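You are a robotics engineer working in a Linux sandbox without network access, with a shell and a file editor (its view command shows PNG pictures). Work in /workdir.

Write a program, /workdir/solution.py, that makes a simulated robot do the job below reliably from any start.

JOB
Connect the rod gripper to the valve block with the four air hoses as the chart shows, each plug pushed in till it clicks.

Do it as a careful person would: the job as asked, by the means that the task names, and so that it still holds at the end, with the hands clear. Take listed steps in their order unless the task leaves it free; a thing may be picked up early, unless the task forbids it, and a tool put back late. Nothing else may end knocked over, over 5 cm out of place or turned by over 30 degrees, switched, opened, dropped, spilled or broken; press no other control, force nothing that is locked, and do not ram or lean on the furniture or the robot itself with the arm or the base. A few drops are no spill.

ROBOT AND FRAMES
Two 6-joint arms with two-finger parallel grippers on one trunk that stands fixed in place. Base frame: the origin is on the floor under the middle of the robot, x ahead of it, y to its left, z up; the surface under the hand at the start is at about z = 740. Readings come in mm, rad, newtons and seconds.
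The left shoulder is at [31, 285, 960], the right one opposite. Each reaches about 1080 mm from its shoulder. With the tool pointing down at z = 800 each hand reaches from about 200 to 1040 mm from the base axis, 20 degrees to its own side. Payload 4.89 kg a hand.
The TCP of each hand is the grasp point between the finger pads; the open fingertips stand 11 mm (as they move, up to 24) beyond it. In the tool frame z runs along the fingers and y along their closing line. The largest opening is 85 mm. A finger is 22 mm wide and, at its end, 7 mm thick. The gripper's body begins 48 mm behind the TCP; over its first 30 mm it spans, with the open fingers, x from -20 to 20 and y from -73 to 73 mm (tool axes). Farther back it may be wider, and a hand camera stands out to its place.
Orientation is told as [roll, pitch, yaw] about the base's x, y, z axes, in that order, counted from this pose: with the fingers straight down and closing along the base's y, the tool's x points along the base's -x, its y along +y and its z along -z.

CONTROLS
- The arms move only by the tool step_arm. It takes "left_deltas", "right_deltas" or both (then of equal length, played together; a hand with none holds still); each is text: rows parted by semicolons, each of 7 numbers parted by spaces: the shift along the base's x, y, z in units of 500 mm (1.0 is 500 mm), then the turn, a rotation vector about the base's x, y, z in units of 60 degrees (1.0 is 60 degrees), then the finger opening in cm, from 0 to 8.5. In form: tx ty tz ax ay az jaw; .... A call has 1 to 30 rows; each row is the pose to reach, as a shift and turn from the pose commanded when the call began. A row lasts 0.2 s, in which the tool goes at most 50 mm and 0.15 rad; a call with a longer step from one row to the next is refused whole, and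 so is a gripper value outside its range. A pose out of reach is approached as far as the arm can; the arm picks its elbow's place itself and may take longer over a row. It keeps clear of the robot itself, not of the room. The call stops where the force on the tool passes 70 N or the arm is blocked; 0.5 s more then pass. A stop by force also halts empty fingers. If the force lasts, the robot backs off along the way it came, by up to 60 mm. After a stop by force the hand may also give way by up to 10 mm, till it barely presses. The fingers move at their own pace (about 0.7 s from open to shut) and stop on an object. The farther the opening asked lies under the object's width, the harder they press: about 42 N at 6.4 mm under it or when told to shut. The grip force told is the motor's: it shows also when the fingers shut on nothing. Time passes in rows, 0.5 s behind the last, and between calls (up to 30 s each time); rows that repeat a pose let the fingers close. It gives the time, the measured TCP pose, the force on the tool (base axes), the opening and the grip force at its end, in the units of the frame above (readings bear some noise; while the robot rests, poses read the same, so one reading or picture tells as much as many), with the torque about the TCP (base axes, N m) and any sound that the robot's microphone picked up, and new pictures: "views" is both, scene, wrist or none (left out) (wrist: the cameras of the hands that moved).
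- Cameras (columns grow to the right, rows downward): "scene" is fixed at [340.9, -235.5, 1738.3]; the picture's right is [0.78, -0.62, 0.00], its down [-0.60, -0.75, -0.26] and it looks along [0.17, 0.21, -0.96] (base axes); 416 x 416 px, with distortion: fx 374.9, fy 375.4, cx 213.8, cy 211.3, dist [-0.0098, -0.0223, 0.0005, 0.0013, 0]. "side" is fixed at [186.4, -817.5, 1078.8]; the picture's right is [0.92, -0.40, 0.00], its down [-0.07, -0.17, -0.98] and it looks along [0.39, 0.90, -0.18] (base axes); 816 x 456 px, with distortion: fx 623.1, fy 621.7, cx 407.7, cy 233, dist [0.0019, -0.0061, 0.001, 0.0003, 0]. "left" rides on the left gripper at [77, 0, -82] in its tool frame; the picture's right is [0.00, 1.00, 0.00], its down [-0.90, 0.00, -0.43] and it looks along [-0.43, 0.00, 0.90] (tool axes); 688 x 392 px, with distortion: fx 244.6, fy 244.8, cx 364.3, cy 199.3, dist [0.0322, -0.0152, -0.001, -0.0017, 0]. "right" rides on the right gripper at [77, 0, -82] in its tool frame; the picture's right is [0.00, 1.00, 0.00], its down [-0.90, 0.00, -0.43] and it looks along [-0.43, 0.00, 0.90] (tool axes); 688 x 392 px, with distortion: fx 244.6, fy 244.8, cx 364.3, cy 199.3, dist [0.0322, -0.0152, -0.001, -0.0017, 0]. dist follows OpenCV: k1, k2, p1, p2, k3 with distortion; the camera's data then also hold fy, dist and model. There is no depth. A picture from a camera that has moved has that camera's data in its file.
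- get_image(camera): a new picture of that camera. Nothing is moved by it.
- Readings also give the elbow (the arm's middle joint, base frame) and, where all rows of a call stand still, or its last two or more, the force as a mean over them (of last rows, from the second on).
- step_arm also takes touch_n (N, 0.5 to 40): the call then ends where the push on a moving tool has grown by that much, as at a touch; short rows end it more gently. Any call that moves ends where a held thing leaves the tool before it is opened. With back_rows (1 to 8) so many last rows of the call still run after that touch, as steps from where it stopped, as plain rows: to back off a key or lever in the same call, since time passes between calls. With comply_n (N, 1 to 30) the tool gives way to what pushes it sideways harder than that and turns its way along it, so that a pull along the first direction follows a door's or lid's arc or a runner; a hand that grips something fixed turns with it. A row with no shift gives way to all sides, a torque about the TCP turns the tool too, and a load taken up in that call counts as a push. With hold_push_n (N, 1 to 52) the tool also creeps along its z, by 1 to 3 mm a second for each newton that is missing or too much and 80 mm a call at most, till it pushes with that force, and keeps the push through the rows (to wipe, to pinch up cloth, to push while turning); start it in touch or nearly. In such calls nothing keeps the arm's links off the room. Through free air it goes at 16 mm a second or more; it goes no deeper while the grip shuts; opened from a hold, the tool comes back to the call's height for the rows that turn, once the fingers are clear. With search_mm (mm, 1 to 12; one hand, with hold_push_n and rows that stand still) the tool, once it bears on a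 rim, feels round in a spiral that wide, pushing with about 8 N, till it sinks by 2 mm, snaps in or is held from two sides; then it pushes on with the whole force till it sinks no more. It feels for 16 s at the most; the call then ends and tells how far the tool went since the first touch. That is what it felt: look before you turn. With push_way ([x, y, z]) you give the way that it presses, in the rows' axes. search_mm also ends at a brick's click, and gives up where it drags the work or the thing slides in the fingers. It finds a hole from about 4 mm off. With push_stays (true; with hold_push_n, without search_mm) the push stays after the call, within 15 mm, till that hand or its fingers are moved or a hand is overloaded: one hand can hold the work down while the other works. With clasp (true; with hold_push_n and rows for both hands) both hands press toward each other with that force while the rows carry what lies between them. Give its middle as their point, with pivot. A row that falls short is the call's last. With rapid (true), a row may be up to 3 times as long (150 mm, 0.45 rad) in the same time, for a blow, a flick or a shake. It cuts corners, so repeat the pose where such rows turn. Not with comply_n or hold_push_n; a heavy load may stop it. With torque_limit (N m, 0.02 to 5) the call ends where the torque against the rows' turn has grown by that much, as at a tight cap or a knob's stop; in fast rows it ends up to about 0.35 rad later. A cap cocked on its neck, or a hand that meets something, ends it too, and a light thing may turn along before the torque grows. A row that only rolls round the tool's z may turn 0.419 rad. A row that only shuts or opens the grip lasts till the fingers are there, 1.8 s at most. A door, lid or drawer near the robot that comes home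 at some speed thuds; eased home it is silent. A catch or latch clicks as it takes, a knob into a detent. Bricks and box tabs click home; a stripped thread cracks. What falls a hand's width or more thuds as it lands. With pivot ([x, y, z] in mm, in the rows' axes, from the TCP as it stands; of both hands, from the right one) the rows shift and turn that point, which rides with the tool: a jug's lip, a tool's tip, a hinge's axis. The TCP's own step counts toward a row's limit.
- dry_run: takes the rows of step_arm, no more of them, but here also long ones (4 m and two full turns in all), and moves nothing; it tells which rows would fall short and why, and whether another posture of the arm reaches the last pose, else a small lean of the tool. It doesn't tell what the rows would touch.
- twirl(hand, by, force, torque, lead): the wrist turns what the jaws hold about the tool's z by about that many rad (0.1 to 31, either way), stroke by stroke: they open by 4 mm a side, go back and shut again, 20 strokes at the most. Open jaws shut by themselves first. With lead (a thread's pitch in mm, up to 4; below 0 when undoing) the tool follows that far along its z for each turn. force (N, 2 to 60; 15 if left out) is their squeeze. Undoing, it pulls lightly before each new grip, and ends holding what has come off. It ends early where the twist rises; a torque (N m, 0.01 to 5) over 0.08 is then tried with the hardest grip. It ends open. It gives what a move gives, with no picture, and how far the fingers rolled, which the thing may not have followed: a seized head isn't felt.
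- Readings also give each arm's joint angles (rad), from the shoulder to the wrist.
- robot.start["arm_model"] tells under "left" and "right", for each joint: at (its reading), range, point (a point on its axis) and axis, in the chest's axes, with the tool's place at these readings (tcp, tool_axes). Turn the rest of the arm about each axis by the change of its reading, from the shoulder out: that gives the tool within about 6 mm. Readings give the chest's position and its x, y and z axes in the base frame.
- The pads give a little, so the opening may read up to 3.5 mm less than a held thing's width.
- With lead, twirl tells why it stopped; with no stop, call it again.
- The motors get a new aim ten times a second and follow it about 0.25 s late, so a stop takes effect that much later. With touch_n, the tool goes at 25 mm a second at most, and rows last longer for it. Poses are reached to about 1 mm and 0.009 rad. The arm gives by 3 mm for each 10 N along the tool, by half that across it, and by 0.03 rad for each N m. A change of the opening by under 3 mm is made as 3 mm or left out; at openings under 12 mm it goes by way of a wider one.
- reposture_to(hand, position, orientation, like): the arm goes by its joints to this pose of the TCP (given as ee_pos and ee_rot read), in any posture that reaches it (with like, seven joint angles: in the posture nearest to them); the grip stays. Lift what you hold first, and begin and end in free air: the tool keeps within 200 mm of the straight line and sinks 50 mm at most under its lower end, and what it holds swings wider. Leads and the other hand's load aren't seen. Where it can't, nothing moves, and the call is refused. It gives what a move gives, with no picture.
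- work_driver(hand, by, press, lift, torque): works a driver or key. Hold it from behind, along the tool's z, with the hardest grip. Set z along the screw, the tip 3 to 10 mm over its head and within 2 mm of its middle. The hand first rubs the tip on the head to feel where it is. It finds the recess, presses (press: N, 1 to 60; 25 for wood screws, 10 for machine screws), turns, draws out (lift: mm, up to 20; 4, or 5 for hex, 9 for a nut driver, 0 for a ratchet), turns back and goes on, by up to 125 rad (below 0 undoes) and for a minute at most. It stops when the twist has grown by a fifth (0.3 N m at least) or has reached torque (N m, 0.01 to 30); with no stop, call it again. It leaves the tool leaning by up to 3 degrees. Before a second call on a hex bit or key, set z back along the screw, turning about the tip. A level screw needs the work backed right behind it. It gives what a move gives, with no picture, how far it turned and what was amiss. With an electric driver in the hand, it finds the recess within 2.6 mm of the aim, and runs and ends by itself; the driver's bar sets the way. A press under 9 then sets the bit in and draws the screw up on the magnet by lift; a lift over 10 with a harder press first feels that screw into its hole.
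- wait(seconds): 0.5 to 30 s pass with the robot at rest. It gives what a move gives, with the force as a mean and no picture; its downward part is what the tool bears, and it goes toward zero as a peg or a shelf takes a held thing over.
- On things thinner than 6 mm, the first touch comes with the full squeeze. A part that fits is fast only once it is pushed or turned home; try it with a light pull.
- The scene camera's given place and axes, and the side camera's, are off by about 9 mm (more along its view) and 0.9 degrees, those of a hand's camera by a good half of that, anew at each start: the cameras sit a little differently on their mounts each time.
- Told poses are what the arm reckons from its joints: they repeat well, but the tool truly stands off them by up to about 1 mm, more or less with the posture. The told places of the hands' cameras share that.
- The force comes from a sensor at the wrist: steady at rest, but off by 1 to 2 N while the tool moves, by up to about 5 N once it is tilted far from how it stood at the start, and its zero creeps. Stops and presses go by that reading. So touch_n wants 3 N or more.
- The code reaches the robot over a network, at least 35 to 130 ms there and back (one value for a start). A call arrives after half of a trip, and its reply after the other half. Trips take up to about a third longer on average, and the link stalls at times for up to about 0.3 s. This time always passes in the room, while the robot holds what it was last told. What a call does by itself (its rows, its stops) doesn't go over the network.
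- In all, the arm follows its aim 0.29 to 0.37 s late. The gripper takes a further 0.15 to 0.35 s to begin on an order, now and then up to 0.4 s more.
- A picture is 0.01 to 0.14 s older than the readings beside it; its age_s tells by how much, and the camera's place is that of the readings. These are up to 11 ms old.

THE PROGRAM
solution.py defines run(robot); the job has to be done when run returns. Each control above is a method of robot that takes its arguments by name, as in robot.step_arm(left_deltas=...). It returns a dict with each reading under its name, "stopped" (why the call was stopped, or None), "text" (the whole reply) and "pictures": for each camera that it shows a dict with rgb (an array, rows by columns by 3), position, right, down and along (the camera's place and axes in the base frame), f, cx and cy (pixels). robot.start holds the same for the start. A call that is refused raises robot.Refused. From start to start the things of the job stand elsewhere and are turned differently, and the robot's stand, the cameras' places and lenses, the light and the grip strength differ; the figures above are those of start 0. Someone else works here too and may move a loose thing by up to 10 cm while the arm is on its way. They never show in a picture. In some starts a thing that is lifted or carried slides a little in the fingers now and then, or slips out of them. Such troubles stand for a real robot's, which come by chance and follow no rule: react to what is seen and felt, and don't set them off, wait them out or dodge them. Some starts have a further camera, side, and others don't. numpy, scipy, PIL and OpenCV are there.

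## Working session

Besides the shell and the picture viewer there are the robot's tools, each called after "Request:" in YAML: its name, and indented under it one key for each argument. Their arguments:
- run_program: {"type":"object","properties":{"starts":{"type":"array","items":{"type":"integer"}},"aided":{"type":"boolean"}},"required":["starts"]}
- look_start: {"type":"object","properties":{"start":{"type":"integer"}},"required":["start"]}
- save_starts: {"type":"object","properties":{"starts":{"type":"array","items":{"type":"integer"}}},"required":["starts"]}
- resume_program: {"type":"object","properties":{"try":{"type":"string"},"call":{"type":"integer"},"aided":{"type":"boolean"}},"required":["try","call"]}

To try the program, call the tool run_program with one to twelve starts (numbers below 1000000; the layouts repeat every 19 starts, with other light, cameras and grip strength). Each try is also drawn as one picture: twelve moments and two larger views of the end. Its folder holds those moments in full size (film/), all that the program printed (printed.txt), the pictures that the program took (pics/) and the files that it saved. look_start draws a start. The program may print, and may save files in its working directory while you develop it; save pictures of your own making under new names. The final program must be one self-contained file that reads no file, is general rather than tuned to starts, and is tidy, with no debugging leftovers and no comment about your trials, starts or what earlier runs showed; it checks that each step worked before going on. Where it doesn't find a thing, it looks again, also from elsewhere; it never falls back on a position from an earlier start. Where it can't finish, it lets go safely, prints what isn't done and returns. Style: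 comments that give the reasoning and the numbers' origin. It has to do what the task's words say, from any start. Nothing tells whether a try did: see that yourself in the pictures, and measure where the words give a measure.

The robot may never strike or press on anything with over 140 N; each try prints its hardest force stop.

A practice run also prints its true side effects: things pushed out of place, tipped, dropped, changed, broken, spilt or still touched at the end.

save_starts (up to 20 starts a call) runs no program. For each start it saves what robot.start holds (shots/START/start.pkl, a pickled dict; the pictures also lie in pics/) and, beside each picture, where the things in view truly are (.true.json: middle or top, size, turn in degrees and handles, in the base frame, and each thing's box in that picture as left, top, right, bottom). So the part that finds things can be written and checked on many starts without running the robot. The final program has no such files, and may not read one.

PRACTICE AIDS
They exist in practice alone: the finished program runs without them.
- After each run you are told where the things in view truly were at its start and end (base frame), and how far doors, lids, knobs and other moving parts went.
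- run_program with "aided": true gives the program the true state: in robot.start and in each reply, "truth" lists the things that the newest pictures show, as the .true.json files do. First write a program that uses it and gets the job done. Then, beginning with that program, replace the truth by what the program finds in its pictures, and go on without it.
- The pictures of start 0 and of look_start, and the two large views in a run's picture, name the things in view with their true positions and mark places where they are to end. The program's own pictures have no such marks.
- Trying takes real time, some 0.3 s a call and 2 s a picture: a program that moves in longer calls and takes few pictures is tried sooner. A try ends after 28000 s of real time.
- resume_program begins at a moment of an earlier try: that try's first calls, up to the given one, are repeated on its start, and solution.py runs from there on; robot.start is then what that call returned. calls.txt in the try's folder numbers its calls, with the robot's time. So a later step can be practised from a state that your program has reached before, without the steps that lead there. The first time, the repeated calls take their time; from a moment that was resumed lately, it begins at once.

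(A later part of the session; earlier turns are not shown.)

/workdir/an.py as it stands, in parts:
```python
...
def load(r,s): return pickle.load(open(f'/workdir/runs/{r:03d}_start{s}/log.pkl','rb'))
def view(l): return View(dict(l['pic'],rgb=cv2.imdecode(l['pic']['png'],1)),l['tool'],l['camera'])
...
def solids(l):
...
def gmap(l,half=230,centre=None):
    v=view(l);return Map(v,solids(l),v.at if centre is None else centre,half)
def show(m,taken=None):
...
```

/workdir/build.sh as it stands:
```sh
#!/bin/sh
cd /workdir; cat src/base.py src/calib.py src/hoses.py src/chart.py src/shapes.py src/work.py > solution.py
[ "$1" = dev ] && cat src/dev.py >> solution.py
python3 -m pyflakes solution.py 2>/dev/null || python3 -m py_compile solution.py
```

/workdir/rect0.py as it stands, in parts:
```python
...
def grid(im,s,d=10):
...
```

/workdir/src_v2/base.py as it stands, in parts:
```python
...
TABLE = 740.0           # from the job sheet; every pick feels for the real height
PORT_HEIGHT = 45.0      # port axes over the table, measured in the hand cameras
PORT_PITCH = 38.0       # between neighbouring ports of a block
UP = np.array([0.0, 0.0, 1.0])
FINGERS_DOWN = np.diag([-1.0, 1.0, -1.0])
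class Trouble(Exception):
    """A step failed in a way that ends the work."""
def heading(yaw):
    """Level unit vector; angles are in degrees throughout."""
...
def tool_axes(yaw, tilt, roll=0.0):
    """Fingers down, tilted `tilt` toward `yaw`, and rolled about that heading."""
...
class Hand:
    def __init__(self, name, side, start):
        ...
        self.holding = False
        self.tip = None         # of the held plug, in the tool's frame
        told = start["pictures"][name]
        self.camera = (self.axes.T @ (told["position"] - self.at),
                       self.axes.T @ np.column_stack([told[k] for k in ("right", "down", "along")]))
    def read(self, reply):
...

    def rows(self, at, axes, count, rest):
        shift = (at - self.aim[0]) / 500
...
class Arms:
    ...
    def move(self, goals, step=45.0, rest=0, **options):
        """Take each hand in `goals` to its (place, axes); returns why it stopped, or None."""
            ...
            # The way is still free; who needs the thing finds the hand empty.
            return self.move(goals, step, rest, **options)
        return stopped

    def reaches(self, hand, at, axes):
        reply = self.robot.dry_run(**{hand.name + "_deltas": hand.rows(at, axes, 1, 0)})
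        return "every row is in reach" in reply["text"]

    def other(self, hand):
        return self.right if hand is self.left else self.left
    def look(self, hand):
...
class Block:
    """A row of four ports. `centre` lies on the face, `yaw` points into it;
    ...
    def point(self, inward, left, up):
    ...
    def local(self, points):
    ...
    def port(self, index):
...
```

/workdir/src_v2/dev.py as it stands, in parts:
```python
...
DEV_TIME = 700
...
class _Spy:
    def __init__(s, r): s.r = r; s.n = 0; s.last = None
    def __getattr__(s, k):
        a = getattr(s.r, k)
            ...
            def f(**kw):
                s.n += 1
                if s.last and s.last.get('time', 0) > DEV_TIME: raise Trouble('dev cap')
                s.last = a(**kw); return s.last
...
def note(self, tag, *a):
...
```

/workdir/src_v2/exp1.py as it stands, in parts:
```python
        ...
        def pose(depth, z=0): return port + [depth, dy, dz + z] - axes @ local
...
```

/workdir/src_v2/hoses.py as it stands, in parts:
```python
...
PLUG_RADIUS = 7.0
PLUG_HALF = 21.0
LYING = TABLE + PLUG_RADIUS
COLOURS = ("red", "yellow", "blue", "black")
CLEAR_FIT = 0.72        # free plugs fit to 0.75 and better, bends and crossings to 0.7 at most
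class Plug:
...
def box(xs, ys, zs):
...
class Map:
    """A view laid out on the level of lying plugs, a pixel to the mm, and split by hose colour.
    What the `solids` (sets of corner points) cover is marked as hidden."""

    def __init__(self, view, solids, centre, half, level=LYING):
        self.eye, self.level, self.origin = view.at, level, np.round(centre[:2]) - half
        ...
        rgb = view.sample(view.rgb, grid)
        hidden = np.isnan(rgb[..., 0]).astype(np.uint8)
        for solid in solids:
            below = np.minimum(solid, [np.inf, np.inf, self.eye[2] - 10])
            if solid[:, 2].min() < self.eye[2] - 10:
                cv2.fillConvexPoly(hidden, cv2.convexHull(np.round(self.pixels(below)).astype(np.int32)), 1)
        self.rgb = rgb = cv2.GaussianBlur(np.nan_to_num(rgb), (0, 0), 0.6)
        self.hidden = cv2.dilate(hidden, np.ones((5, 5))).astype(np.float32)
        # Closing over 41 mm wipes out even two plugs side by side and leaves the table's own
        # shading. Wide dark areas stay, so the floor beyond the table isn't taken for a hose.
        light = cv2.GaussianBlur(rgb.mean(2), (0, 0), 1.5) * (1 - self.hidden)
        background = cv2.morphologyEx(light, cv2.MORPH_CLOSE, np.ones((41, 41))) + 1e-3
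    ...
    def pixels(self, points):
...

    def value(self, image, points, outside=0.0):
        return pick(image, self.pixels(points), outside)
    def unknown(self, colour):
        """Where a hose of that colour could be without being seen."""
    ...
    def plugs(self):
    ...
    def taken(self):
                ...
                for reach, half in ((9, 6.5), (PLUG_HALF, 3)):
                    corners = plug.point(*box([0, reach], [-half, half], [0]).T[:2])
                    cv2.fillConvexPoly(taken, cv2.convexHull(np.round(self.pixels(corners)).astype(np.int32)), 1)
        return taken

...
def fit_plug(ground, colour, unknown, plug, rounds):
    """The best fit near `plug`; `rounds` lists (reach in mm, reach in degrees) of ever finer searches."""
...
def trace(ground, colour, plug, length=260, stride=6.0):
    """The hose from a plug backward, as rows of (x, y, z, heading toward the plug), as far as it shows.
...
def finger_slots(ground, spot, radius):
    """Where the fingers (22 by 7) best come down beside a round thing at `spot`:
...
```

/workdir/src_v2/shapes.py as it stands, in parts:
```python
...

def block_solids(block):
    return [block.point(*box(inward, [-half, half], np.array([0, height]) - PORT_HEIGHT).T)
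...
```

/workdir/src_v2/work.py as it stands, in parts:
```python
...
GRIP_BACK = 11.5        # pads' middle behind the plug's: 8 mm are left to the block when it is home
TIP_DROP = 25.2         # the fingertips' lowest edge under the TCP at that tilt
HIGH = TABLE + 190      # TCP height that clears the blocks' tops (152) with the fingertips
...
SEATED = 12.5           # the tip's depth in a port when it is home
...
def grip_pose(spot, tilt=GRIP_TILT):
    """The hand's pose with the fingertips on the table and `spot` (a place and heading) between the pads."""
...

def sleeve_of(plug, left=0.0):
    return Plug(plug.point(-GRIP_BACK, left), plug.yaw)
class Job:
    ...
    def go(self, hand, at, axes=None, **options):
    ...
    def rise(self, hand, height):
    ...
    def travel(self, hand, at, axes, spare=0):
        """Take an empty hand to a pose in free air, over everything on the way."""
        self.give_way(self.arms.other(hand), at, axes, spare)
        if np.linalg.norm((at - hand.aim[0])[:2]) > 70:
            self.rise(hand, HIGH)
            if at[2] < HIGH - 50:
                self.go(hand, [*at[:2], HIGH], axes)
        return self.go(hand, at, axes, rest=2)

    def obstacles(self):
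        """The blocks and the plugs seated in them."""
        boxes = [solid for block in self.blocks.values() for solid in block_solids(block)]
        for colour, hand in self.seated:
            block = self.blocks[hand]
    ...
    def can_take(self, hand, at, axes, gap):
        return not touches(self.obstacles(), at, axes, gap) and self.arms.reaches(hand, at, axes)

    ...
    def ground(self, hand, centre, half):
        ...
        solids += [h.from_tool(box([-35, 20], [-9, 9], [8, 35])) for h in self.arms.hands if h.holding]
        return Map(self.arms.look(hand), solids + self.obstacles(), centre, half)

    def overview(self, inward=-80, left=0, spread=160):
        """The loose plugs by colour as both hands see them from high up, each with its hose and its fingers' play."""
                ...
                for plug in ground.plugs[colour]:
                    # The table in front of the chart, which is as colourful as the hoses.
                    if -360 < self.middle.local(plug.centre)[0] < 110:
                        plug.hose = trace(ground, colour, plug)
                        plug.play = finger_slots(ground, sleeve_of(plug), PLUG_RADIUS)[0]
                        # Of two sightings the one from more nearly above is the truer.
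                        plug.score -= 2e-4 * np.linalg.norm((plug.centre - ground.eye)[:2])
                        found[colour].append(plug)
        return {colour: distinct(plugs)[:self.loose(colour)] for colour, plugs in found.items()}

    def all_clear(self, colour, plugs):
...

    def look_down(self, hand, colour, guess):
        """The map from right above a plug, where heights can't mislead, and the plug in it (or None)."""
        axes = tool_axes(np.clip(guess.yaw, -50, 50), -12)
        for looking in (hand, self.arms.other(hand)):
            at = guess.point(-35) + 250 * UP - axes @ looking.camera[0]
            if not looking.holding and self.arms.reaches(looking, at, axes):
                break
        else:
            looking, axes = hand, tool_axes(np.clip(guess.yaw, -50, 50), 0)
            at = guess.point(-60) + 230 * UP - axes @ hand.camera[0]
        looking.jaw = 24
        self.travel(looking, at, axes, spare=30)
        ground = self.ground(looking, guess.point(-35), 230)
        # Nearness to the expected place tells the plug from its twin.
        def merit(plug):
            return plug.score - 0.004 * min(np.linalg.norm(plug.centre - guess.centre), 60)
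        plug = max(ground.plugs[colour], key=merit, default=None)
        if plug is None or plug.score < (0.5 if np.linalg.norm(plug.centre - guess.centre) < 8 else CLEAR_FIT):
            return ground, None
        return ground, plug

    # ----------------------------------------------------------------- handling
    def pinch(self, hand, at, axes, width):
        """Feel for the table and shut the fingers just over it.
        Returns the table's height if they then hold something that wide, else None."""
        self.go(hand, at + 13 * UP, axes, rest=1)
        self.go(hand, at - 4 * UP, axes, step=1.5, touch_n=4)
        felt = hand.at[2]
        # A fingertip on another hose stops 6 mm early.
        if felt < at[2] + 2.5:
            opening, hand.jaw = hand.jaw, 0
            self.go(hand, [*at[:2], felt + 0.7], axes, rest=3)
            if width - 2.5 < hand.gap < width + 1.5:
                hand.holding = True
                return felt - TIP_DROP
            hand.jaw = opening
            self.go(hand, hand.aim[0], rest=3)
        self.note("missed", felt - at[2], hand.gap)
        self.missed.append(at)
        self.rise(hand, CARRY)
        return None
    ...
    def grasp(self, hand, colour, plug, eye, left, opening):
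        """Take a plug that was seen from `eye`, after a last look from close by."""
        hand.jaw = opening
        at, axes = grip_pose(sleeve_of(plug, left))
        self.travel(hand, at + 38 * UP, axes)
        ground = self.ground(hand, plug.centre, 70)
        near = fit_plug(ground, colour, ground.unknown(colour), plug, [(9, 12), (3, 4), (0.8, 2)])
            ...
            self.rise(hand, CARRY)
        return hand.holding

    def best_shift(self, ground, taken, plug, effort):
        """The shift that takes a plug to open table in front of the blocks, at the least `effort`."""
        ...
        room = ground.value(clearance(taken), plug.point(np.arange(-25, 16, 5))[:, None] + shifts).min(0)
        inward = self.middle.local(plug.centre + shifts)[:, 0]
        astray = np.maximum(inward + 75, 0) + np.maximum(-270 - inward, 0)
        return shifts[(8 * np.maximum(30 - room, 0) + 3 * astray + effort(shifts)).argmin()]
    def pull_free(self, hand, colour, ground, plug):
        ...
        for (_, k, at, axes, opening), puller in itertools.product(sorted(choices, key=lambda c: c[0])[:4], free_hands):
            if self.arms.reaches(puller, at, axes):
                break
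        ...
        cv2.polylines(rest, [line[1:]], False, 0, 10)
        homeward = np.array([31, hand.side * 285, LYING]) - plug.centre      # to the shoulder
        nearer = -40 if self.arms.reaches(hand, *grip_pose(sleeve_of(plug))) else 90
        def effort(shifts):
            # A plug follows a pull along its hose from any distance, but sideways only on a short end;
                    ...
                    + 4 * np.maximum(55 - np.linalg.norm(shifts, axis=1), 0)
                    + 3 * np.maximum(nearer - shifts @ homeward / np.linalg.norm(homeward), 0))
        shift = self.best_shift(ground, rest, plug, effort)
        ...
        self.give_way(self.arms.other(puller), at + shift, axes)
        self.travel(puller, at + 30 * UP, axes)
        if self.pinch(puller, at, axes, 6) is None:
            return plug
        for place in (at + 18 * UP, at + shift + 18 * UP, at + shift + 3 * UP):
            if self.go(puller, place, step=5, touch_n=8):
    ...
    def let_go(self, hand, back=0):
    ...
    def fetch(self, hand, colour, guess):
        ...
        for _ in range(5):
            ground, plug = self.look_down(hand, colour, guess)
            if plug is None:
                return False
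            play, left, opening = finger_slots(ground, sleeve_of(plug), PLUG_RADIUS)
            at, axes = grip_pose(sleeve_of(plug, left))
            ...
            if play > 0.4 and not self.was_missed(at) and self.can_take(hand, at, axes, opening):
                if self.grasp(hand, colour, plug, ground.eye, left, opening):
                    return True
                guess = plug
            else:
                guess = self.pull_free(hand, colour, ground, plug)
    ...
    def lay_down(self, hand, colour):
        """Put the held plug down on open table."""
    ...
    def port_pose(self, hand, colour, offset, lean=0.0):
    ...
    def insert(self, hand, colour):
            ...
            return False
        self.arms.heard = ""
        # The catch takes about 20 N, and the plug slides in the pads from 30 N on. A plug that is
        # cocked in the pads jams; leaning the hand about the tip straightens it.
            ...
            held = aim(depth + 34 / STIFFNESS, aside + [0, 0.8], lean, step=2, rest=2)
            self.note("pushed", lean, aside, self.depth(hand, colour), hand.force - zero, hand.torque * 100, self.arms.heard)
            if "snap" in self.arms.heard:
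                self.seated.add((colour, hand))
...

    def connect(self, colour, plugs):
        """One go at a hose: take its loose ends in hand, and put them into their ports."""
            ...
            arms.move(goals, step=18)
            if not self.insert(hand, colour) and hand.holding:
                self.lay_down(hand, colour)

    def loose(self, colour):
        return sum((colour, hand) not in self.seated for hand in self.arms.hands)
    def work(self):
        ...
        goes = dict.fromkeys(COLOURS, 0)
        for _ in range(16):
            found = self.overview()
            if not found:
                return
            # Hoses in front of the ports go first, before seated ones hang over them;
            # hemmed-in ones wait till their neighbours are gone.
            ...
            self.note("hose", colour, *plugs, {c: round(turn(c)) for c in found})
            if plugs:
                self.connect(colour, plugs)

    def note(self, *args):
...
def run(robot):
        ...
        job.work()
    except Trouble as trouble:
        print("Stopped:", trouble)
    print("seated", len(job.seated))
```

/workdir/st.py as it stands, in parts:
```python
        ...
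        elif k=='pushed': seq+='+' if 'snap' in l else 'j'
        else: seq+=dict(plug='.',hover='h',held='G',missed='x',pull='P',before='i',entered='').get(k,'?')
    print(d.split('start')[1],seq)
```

```bash
cd /workdir && python3 - <<'E'
import re
def sub(path, old, new):
    s=open(path).read(); assert s.count(old)==1,(path,old[:50],s.count(old)); open(path,'w').write(s.replace(old,new))
b='src/base.py'
sub(b,'''        self.tip = None         # of the held plug, in the tool's frame
''','''        self.tip = None         # of the held plug, in the tool's frame
        self.shoulder = start["chest position"] + np.dot(start["arm_model"][name]["point"][0], start["chest axes"])
''')
sub(b,'''    def rows(self, at, axes, count, rest):''','''    def stretch(self, at, axes):
        """From the shoulder to the forearm's end in such a pose. By the arm's model the wrist lies 242
        behind the TCP, 133 beside the arm's plane and 100 beyond the forearm."""
        x, y, z = (at - 242 * axes[:, 2] - self.shoulder).T
        return np.hypot(np.sqrt(np.maximum(x * x + y * y - 133 ** 2, 0)) - 100, z)

    def reaches(self, at, axes):
        # The wrist rolls 175 degrees either way from the arm's plane, which lies up to 15 outside the bearing.
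        x, y, _ = at - self.shoulder
        roll = np.degrees(np.arctan2(-axes[1, 0], -axes[0, 0]) - np.arctan2(y, x))
        return self.stretch(at, axes) < REACH and abs(roll - 12 * self.side) < 160

    def rows(self, at, axes, count, rest):''')
sub(b,'''    def reaches(self, hand, at, axes):
        reply = self.robot.dry_run(**{hand.name + "_deltas": hand.rows(at, axes, 1, 0)})
        return "every row is in reach" in reply["text"]

''','')
sub(b,"return self.move(goals, step, rest, **options)","return self.move(goals, step=step, rest=rest, **options)")
sub(b,'''UP = np.array''','''REACH = 795.0           # upper arm and forearm are 817 together; a straight elbow has no force
UP = np.array''')
h='src/hoses.py'
sub(h,'''    What the `solids` (sets of corner points) cover is marked as hidden."""

    def __init__(self, view, solids, centre, half, level=LYING):''','''    What the `solids` cover or lies outside the `field` (all given by corner points) is marked as hidden."""

    def __init__(self, view, field, solids, centre, half, level=LYING):''')
sub(h,'''        hidden = np.isnan(rgb[..., 0]).astype(np.uint8)
        for solid in solids:
            below = np.minimum(solid, [np.inf, np.inf, self.eye[2] - 10])
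            if solid[:, 2].min() < self.eye[2] - 10:
                cv2.fillConvexPoly(hidden, cv2.convexHull(np.round(self.pixels(below)).astype(np.int32)), 1)
''','''        hidden = np.ones(grid.shape[:2], np.uint8)
        self.paint(hidden, field, 0)
        hidden[np.isnan(rgb[..., 0])] = 1
        for solid in solids:
            if solid[:, 2].min() < self.eye[2] - 10:
                self.paint(hidden, np.minimum(solid, [np.inf, np.inf, self.eye[2] - 10]), 1)
''')
sub(h,'''    def value(self, image''','''    def paint(self, image, corners, value):
        cv2.fillConvexPoly(image, cv2.convexHull(np.round(self.pixels(corners)).astype(np.int32)), value)

    def value(self, image''')
sub(h,'''                    corners = plug.point(*box([0, reach], [-half, half], [0]).T[:2])
                    cv2.fillConvexPoly(taken, cv2.convexHull(np.round(self.pixels(corners)).astype(np.int32)), 1)
''','''                    self.paint(taken, plug.point(*box([0, reach], [-half, half], [0]).T[:2]), 1)
''')
sub(h,'''        # Closing over 41 mm wipes out even two plugs side by side and leaves the table's own
        # shading. Wide dark areas stay, so the floor beyond the table isn't taken for a hose.
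''','''        # Closing over 41 mm wipes out even two plugs side by side and leaves the table's own shading.
''')
w='src/work.py'
sub(w,'''def sleeve_of(plug, left=0.0):''','''def camera_over(hand, point, yaw, tilt):
    """The hand's pose at travelling height with its camera right above `point`."""
    axes = tool_axes(yaw, tilt)
    return np.array([*(point - axes @ hand.camera[0])[:2], HIGH]), axes


def sleeve_of(plug, left=0.0):''')
sub(w,'''        if np.linalg.norm((at - hand.aim[0])[:2]) > 70:
            self.rise(hand, HIGH)
            if at[2] < HIGH - 50:
                self.go(hand, [*at[:2], HIGH], axes)
        return self.go(hand, at, axes, rest=2)
''','''        self.rise(hand, HIGH)
        if at[2] < HIGH and self.go(hand, [*at[:2], HIGH], axes):
            return False
        return not self.go(hand, at, axes, rest=2)
''')
sub(w,'''"""Take an empty hand to a pose in free air, over everything on the way."""''','''"""Take an empty hand to a pose in free air, over everything on the way; whether it got there."""''')
sub(w,'''        """The blocks and the plugs seated in them."""
        boxes = [solid for block in self.blocks.values() for solid in block_solids(block)]
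''','''        """The blocks, the plugs seated in them, and the chart."""
        boxes = [solid for block in self.blocks.values() for solid in block_solids(block)]
        boxes.append(self.middle.point(*CHART_BOX.T))
''')
sub(w,"and self.arms.reaches(hand, at, axes)","and hand.reaches(at, axes)")
sub(w,"return Map(self.arms.look(hand), solids + self.obstacles(), centre, half)","return Map(self.arms.look(hand), self.middle.point(*TABLE_TOP.T), solids + self.obstacles(), centre, half)")
sub(w,'''                    # The table in front of the chart, which is as colourful as the hoses.
                    if -360 < self.middle.local(plug.centre)[0] < 110:
                        plug.hose = trace(ground, colour, plug)
                        plug.play = finger_slots(ground, sleeve_of(plug), PLUG_RADIUS)[0]
                        # Of two sightings the one from more nearly above is the truer.
                        plug.score -= 2e-4 * np.linalg.norm((plug.centre - ground.eye)[:2])
                        found[colour].append(plug)
''','''                    plug.hose = trace(ground, colour, plug)
                    plug.play = finger_slots(ground, sleeve_of(plug), PLUG_RADIUS)[0]
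                    # Of two sightings the one from more nearly above is the truer.
                    plug.score -= 2e-4 * np.linalg.norm((plug.centre - ground.eye)[:2])
                    found[colour].append(plug)
''')
s=open(w).read()
a=s.index('    def look_down('); e=s.index('    # ----------------------------------------------------------------- handling')
s=s[:a]+'''    def look_down(self, hand, colour, guess):
        """The map from right above a plug, where heights can't mislead, and the plug in it; or None."""
        for _ in range(3):
            # Leaning back shows the most of the hose, and leaning forward reaches farthest.
            for looking, tilt, back in ((hand, -12, 35), (hand, 8, 70), (self.arms.other(hand), -12, 35)):
                at, axes = camera_over(looking, guess.point(-back), np.clip(guess.yaw, -50, 50), tilt)
                if not looking.holding and looking.reaches(at, axes):
                    break
            else:
                return None
            looking.jaw = 24
            self.travel(looking, at, axes, spare=30)
            ground = self.ground(looking, guess.point(-35), 230)
            def off(plug):
                return np.linalg.norm(plug.centre - guess.centre)
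            # Nearness to the expected place tells the plug from its twin. There even a poor fit
            # will do, as of a plug under another hose; a bare table fits to 0.
            there = fit_plug(ground, colour, ground.unknown(colour), guess, [(3, 12), (1.2, 4)])
            plug = max(ground.plugs[colour] + [there], key=lambda p: p.score - 0.004 * min(off(p), 60))
            if (off(plug) < 8 and plug.score > 0.3) or (off(plug) < 80 and plug.score > CLEAR_FIT):
                return ground, plug
            if plug.score < 0.55:
                return None
            guess = plug
        return None

    def check_ports(self):
        """Look down on the ports. A plug that has clicked counts only while it stands home;
        one that sticks in its port without being home is put in anew."""
        arms = self.arms
        arms.heard = ""
        for hand in arms.hands:
            self.rise(hand, HIGH)
            hand.jaw = 24
        arms.move({hand: camera_over(hand, block.point(-20, 0, 0), block.yaw, -12)
                   for hand, block in self.blocks.items()}, rest=2)
        stuck = []
        for hand, block in self.blocks.items():
            ground = Map(arms.look(hand), self.middle.point(*TABLE_TOP.T), [], block.centre, 110, block.centre[2])
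            for colour in COLOURS:
                home = Plug(self.port(colour, hand) + (SEATED - PLUG_HALF) * heading(block.yaw), block.yaw)
                plug = fit_plug(ground, colour, ground.unknown(colour), home, [(9, 6), (3, 6), (1, 3)])
                inward, left, _ = block.local(plug.centre) - block.local(home.centre)
                self.note("port", colour, hand.name, (colour, hand) in self.seated, plug.score, inward, left)
                if plug.score < 0.4 or inward < -3.5:
                    self.seated.discard((colour, hand))
                if (colour, hand) not in self.seated and plug.score > 0.6 and abs(left) < 3:
                    stuck.append((colour, hand, SEATED + inward))
        for colour, hand, depth in stuck:
            at, axes = grip_pose(Plug([-GRIP_BACK, 0, LYING], 0))
            hand.tip, hand.jaw = ([PLUG_HALF, 0, LYING] - at) @ axes, 24
            if self.travel(hand, *self.port_pose(hand, colour, (depth, 0, 0))) and self.shut(hand, 2 * PLUG_RADIUS):
                self.go(hand, *self.port_pose(hand, colour, (-10, 0, 0)), step=3)
                self.plug_in(hand, colour)

'''+s[e:]
open(w,'w').write(s)
sub(w,'''    def pinch(self, hand, at, axes, width):''','''    def shut(self, hand, width, at=None):
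        """Shut the fingers, and open them again unless they hold something that wide (the pads give by 2)."""
        opening, hand.jaw = hand.jaw, 0
        self.go(hand, hand.aim[0] if at is None else at, rest=3)
        hand.holding = width - 2.5 < hand.gap < width + 1.5
        if not hand.holding:
            hand.jaw = opening
            self.go(hand, hand.aim[0], rest=3)
        return hand.holding

    def pinch(self, hand, at, axes, width):''')
sub(w,'''            opening, hand.jaw = hand.jaw, 0
            self.go(hand, [*at[:2], felt + 0.7], axes, rest=3)
            if width - 2.5 < hand.gap < width + 1.5:
                hand.holding = True
                return felt - TIP_DROP
            hand.jaw = opening
            self.go(hand, hand.aim[0], rest=3)
        self.note("missed", felt - at[2], hand.gap)
        self.missed.append(at)
''','''            hand.aim = (hand.aim[0], hand.aim[1])
            if self.shut(hand, width, [*at[:2], felt + 0.7], axes):
                return felt - TIP_DROP
        self.note("missed", felt - at[2], hand.gap)
''')
sub(w,'''        if felt < at[2] + 2.5:
            hand.aim = (hand.aim[0], hand.aim[1])
            if self.shut(hand, width, [*at[:2], felt + 0.7], axes):
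                return felt - TIP_DROP
''','''        if felt < at[2] + 2.5 and self.shut(hand, [*at[:2], felt + 0.7], axes, width):
            return felt - TIP_DROP
''')
sub(w,"def shut(self, hand, width, at=None):","def shut(self, hand, at, axes, width):")
sub(w,"self.go(hand, hand.aim[0] if at is None else at, rest=3)","self.go(hand, at, axes, rest=3)")
sub(w,'''            if self.travel(hand, *self.port_pose(hand, colour, (depth, 0, 0))) and self.shut(hand, 2 * PLUG_RADIUS):
''','''            at, axes = self.port_pose(hand, colour, (depth, 0, 0))
            if self.travel(hand, at, axes) and self.shut(hand, at, axes, 2 * PLUG_RADIUS):
''')
sub(w,'''        self.travel(hand, at + 38 * UP, axes)
''','''        if not self.travel(hand, at + 38 * UP, axes):
            return False
''')
sub(w,'''        """Take a plug that was seen from `eye`, after a last look from close by."""''','''        """Take a plug that was seen from `eye`, after a last look from close by; whether the fingers got it."""''')
sub(w,'''        return hand.holding

    def best_shift''','''        return table is not None

    def best_shift''')
sub(w,"astray = np.maximum(inward + 75, 0) + np.maximum(-270 - inward, 0)","astray = np.maximum(inward + 75, 0) + np.maximum(-200 - inward, 0)")
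sub(w,'''        inward = self.middle.local(plug.centre + shifts)[:, 0]
''','''        # The hose's loop lies 200 behind its plugs, and has to stay on the table.
        inward = self.middle.local(plug.centre + shifts)[:, 0]
''')
sub(w,"if self.arms.reaches(puller, at, axes):","if puller.reaches(at, axes):")
sub(w,'''        homeward = np.array([31, hand.side * 285, LYING]) - plug.centre      # to the shoulder
        nearer = -40 if self.arms.reaches(hand, *grip_pose(sleeve_of(plug))) else 90
''','''        grip, grip_axes = grip_pose(sleeve_of(plug))
''')
sub(w,"+ 3 * np.maximum(nearer - shifts @ homeward / np.linalg.norm(homeward), 0))","+ 3 * np.maximum(hand.stretch(grip + shifts, grip_axes) - REACH + 30, 0))")
sub(w,'''        self.travel(puller, at + 30 * UP, axes)
        if self.pinch(puller, at, axes, 6) is None:
            return plug
''','''        if not self.travel(puller, at + 30 * UP, axes) or self.pinch(puller, at, axes, 6) is None:
            self.missed.append(at)
            return plug
''')
sub(w,'''            ground, plug = self.look_down(hand, colour, guess)
            if plug is None:
                return False
''','''            seen = self.look_down(hand, colour, guess)
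            if seen is None:
                return False
            ground, plug = seen
''')
sub(w,'''                if self.grasp(hand, colour, plug, ground.eye, left, opening):
                    return True
                guess = plug
''','''                if not self.grasp(hand, colour, plug, ground.eye, left, opening):
                    self.missed.append(at)
                elif hand.holding:
                    return True
                guess = plug
''')
sub(w,'''        self.arms.heard = ""
        # The catch''','''        clicks = self.arms.heard.count("snap")
        # The catch''')
sub(w,'''if "snap" in self.arms.heard:''','''if self.arms.heard.count("snap") > clicks:''')
sub(w,'''hand.torque * 100, self.arms.heard)''','''hand.torque * 100, "snap" * (self.arms.heard.count("snap") > clicks))''')
sub(w,'''    def connect(self, colour, plugs):''','''    def plug_in(self, hand, colour):
        if hand.holding and not self.insert(hand, colour) and hand.holding:
            self.lay_down(hand, colour)

    def connect(self, colour, plugs):''')
sub(w,'''            if not self.insert(hand, colour) and hand.holding:
                self.lay_down(hand, colour)

    def loose''','''            self.plug_in(hand, colour)

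    def loose''')
sub(w,'''        for _ in range(16):
            found = self.overview()
            if not found:
                return
''','''        for _ in range(16):
            found = self.overview()
''')
sub(w,'''            if plugs:
                self.connect(colour, plugs)
''','''            doubtful = not self.all_clear(colour, plugs)
            if plugs:
                self.connect(colour, plugs)
            # A plug that comes out of its port pops, and one that isn't on the table may stick in it.
            if doubtful or "pop" in self.arms.heard or not self.undone():
                self.check_ports()
            if not self.undone():
                return

    def undone(self):
        return [f"the {colour} hose at the {name}" for colour in COLOURS
                for hand, name in zip(self.arms.hands, ("left block", "right block")) if (colour, hand) not in self.seated]

    def stand_clear(self):
        """Put down what is still held, and take the hands up and back."""
        for hand in self.arms.hands:
            if hand.holding:
                self.go(hand, [*hand.aim[0][:2], TABLE + TIP_DROP + 1], step=5, touch_n=4)
                self.let_go(hand)
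            self.rise(hand, HIGH)
        if self.middle:
            self.arms.move({hand: (self.middle.point(-170, hand.side * 220, 240), tool_axes(self.middle.yaw, 0))
                            for hand in self.arms.hands})
''')
sub(w,'''    except Trouble as trouble:
        print("Stopped:", trouble)
    print("seated", len(job.seated))''','''    except (Trouble, robot.Refused) as trouble:
        print("Stopped:", trouble)
    job.stand_clear()
    print("Not connected: " + ", ".join(job.undone()) if job.undone() else "All four hoses are connected.")''')
sub('src/shapes.py','''def block_solids''','''# As (inward, left, up) from midway between the blocks' ports, and measured in the hand cameras:
# the table top, and the room in which the chart stands, which is as colourful as the hoses.
TABLE_TOP = box([-372, 300], [-645, 645], [-PORT_HEIGHT])
CHART_BOX = box([105, 350], [-330, 330], [-PORT_HEIGHT, 340])


def block_solids''')
d='src/dev.py'
sub(d,"if s.last and s.last.get('time', 0) > DEV_TIME: raise Trouble('dev cap')","if s.last and s.last.get('time', 0) > DEV_TIME and not s.capped:\n                    s.capped = True; raise Trouble('dev cap')")
sub(d,"s.last = None\n","s.last = None; s.capped = False\n")
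sub('an.py',"v=view(l);return Map(v,solids(l),v.at if centre is None else centre,half)","v=view(l);M=Block((l['blocks'][0][0]+l['blocks'][1][0])/2,0);return Map(v,M.point(*TABLE_TOP.T),solids(l)+[M.point(*CHART_BOX.T)],v.at if centre is None else centre,half)")
sub('st.py',"entered='')","entered='',port='')")
E
grep -n "Map(" src/*.py | cut -c1-150; ./build.sh dev && python3 - <<'E'
exec(open('/workdir/an.py').read())
s=pickle.load(open('/workdir/shots/0/start.pkl','rb')); print(type(s['chest position']),type(s['chest axes']))
h=Hand('left',1,s); print(h.shoulder, h.stretch(h.at,h.axes), h.reaches(h.at,h.axes), [y for y in range(-180,181,10) if not h.reaches(np.array([500,0,765.]),tool_axes(y,7))])
h=Hand('right',-1,s); print(h.shoulder, [y for y in range(-180,181,10) if not h.reaches(np.array([500,0,765.]),tool_axes(y,7))])
L=load(12,15)
for n in (334,337,387):
    l=at(L,n); m=gmap(l,420); print(n,[(p.centre,round(float(p.score),2)) for p in m.plugs['black']])
l=at(L,387); m=gmap(l); print(fit_plug(m,'black',m.unknown('black'),Plug([534,-115,747],-53),[(3,12),(1.2,4)]).score)
E
```

```text
src/work.py:152:        return Map(self.arms.look(hand), self.middle.point(*TABLE_TOP.T), solids + self.obstacles(), centre, half)
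src/work.py:223:            ground = Map(arms.look(hand), self.middle.point(*TABLE_TOP.T), [], block.centre, 110, block.centre[2])
<class 'list'> <class 'list'>
[ 60.1 420.2 960.2] 556.1488785336703 True [130, 140, 150, 160, 170, 180]
[  59.7 -419.8  960.2] [-180, -170, -160, -150, -140, -130]
334 [(array([ 653.3, -193. ,  747. ]), 0.99)]
337 [(array([ 656.2, -235.8,  747. ]), 0.98), (array([ 654. , -194.1,  747. ]), 0.96)]
387 [(array([429.7, -29.7, 747. ]), 0.6)]
0.47644841050925196
```

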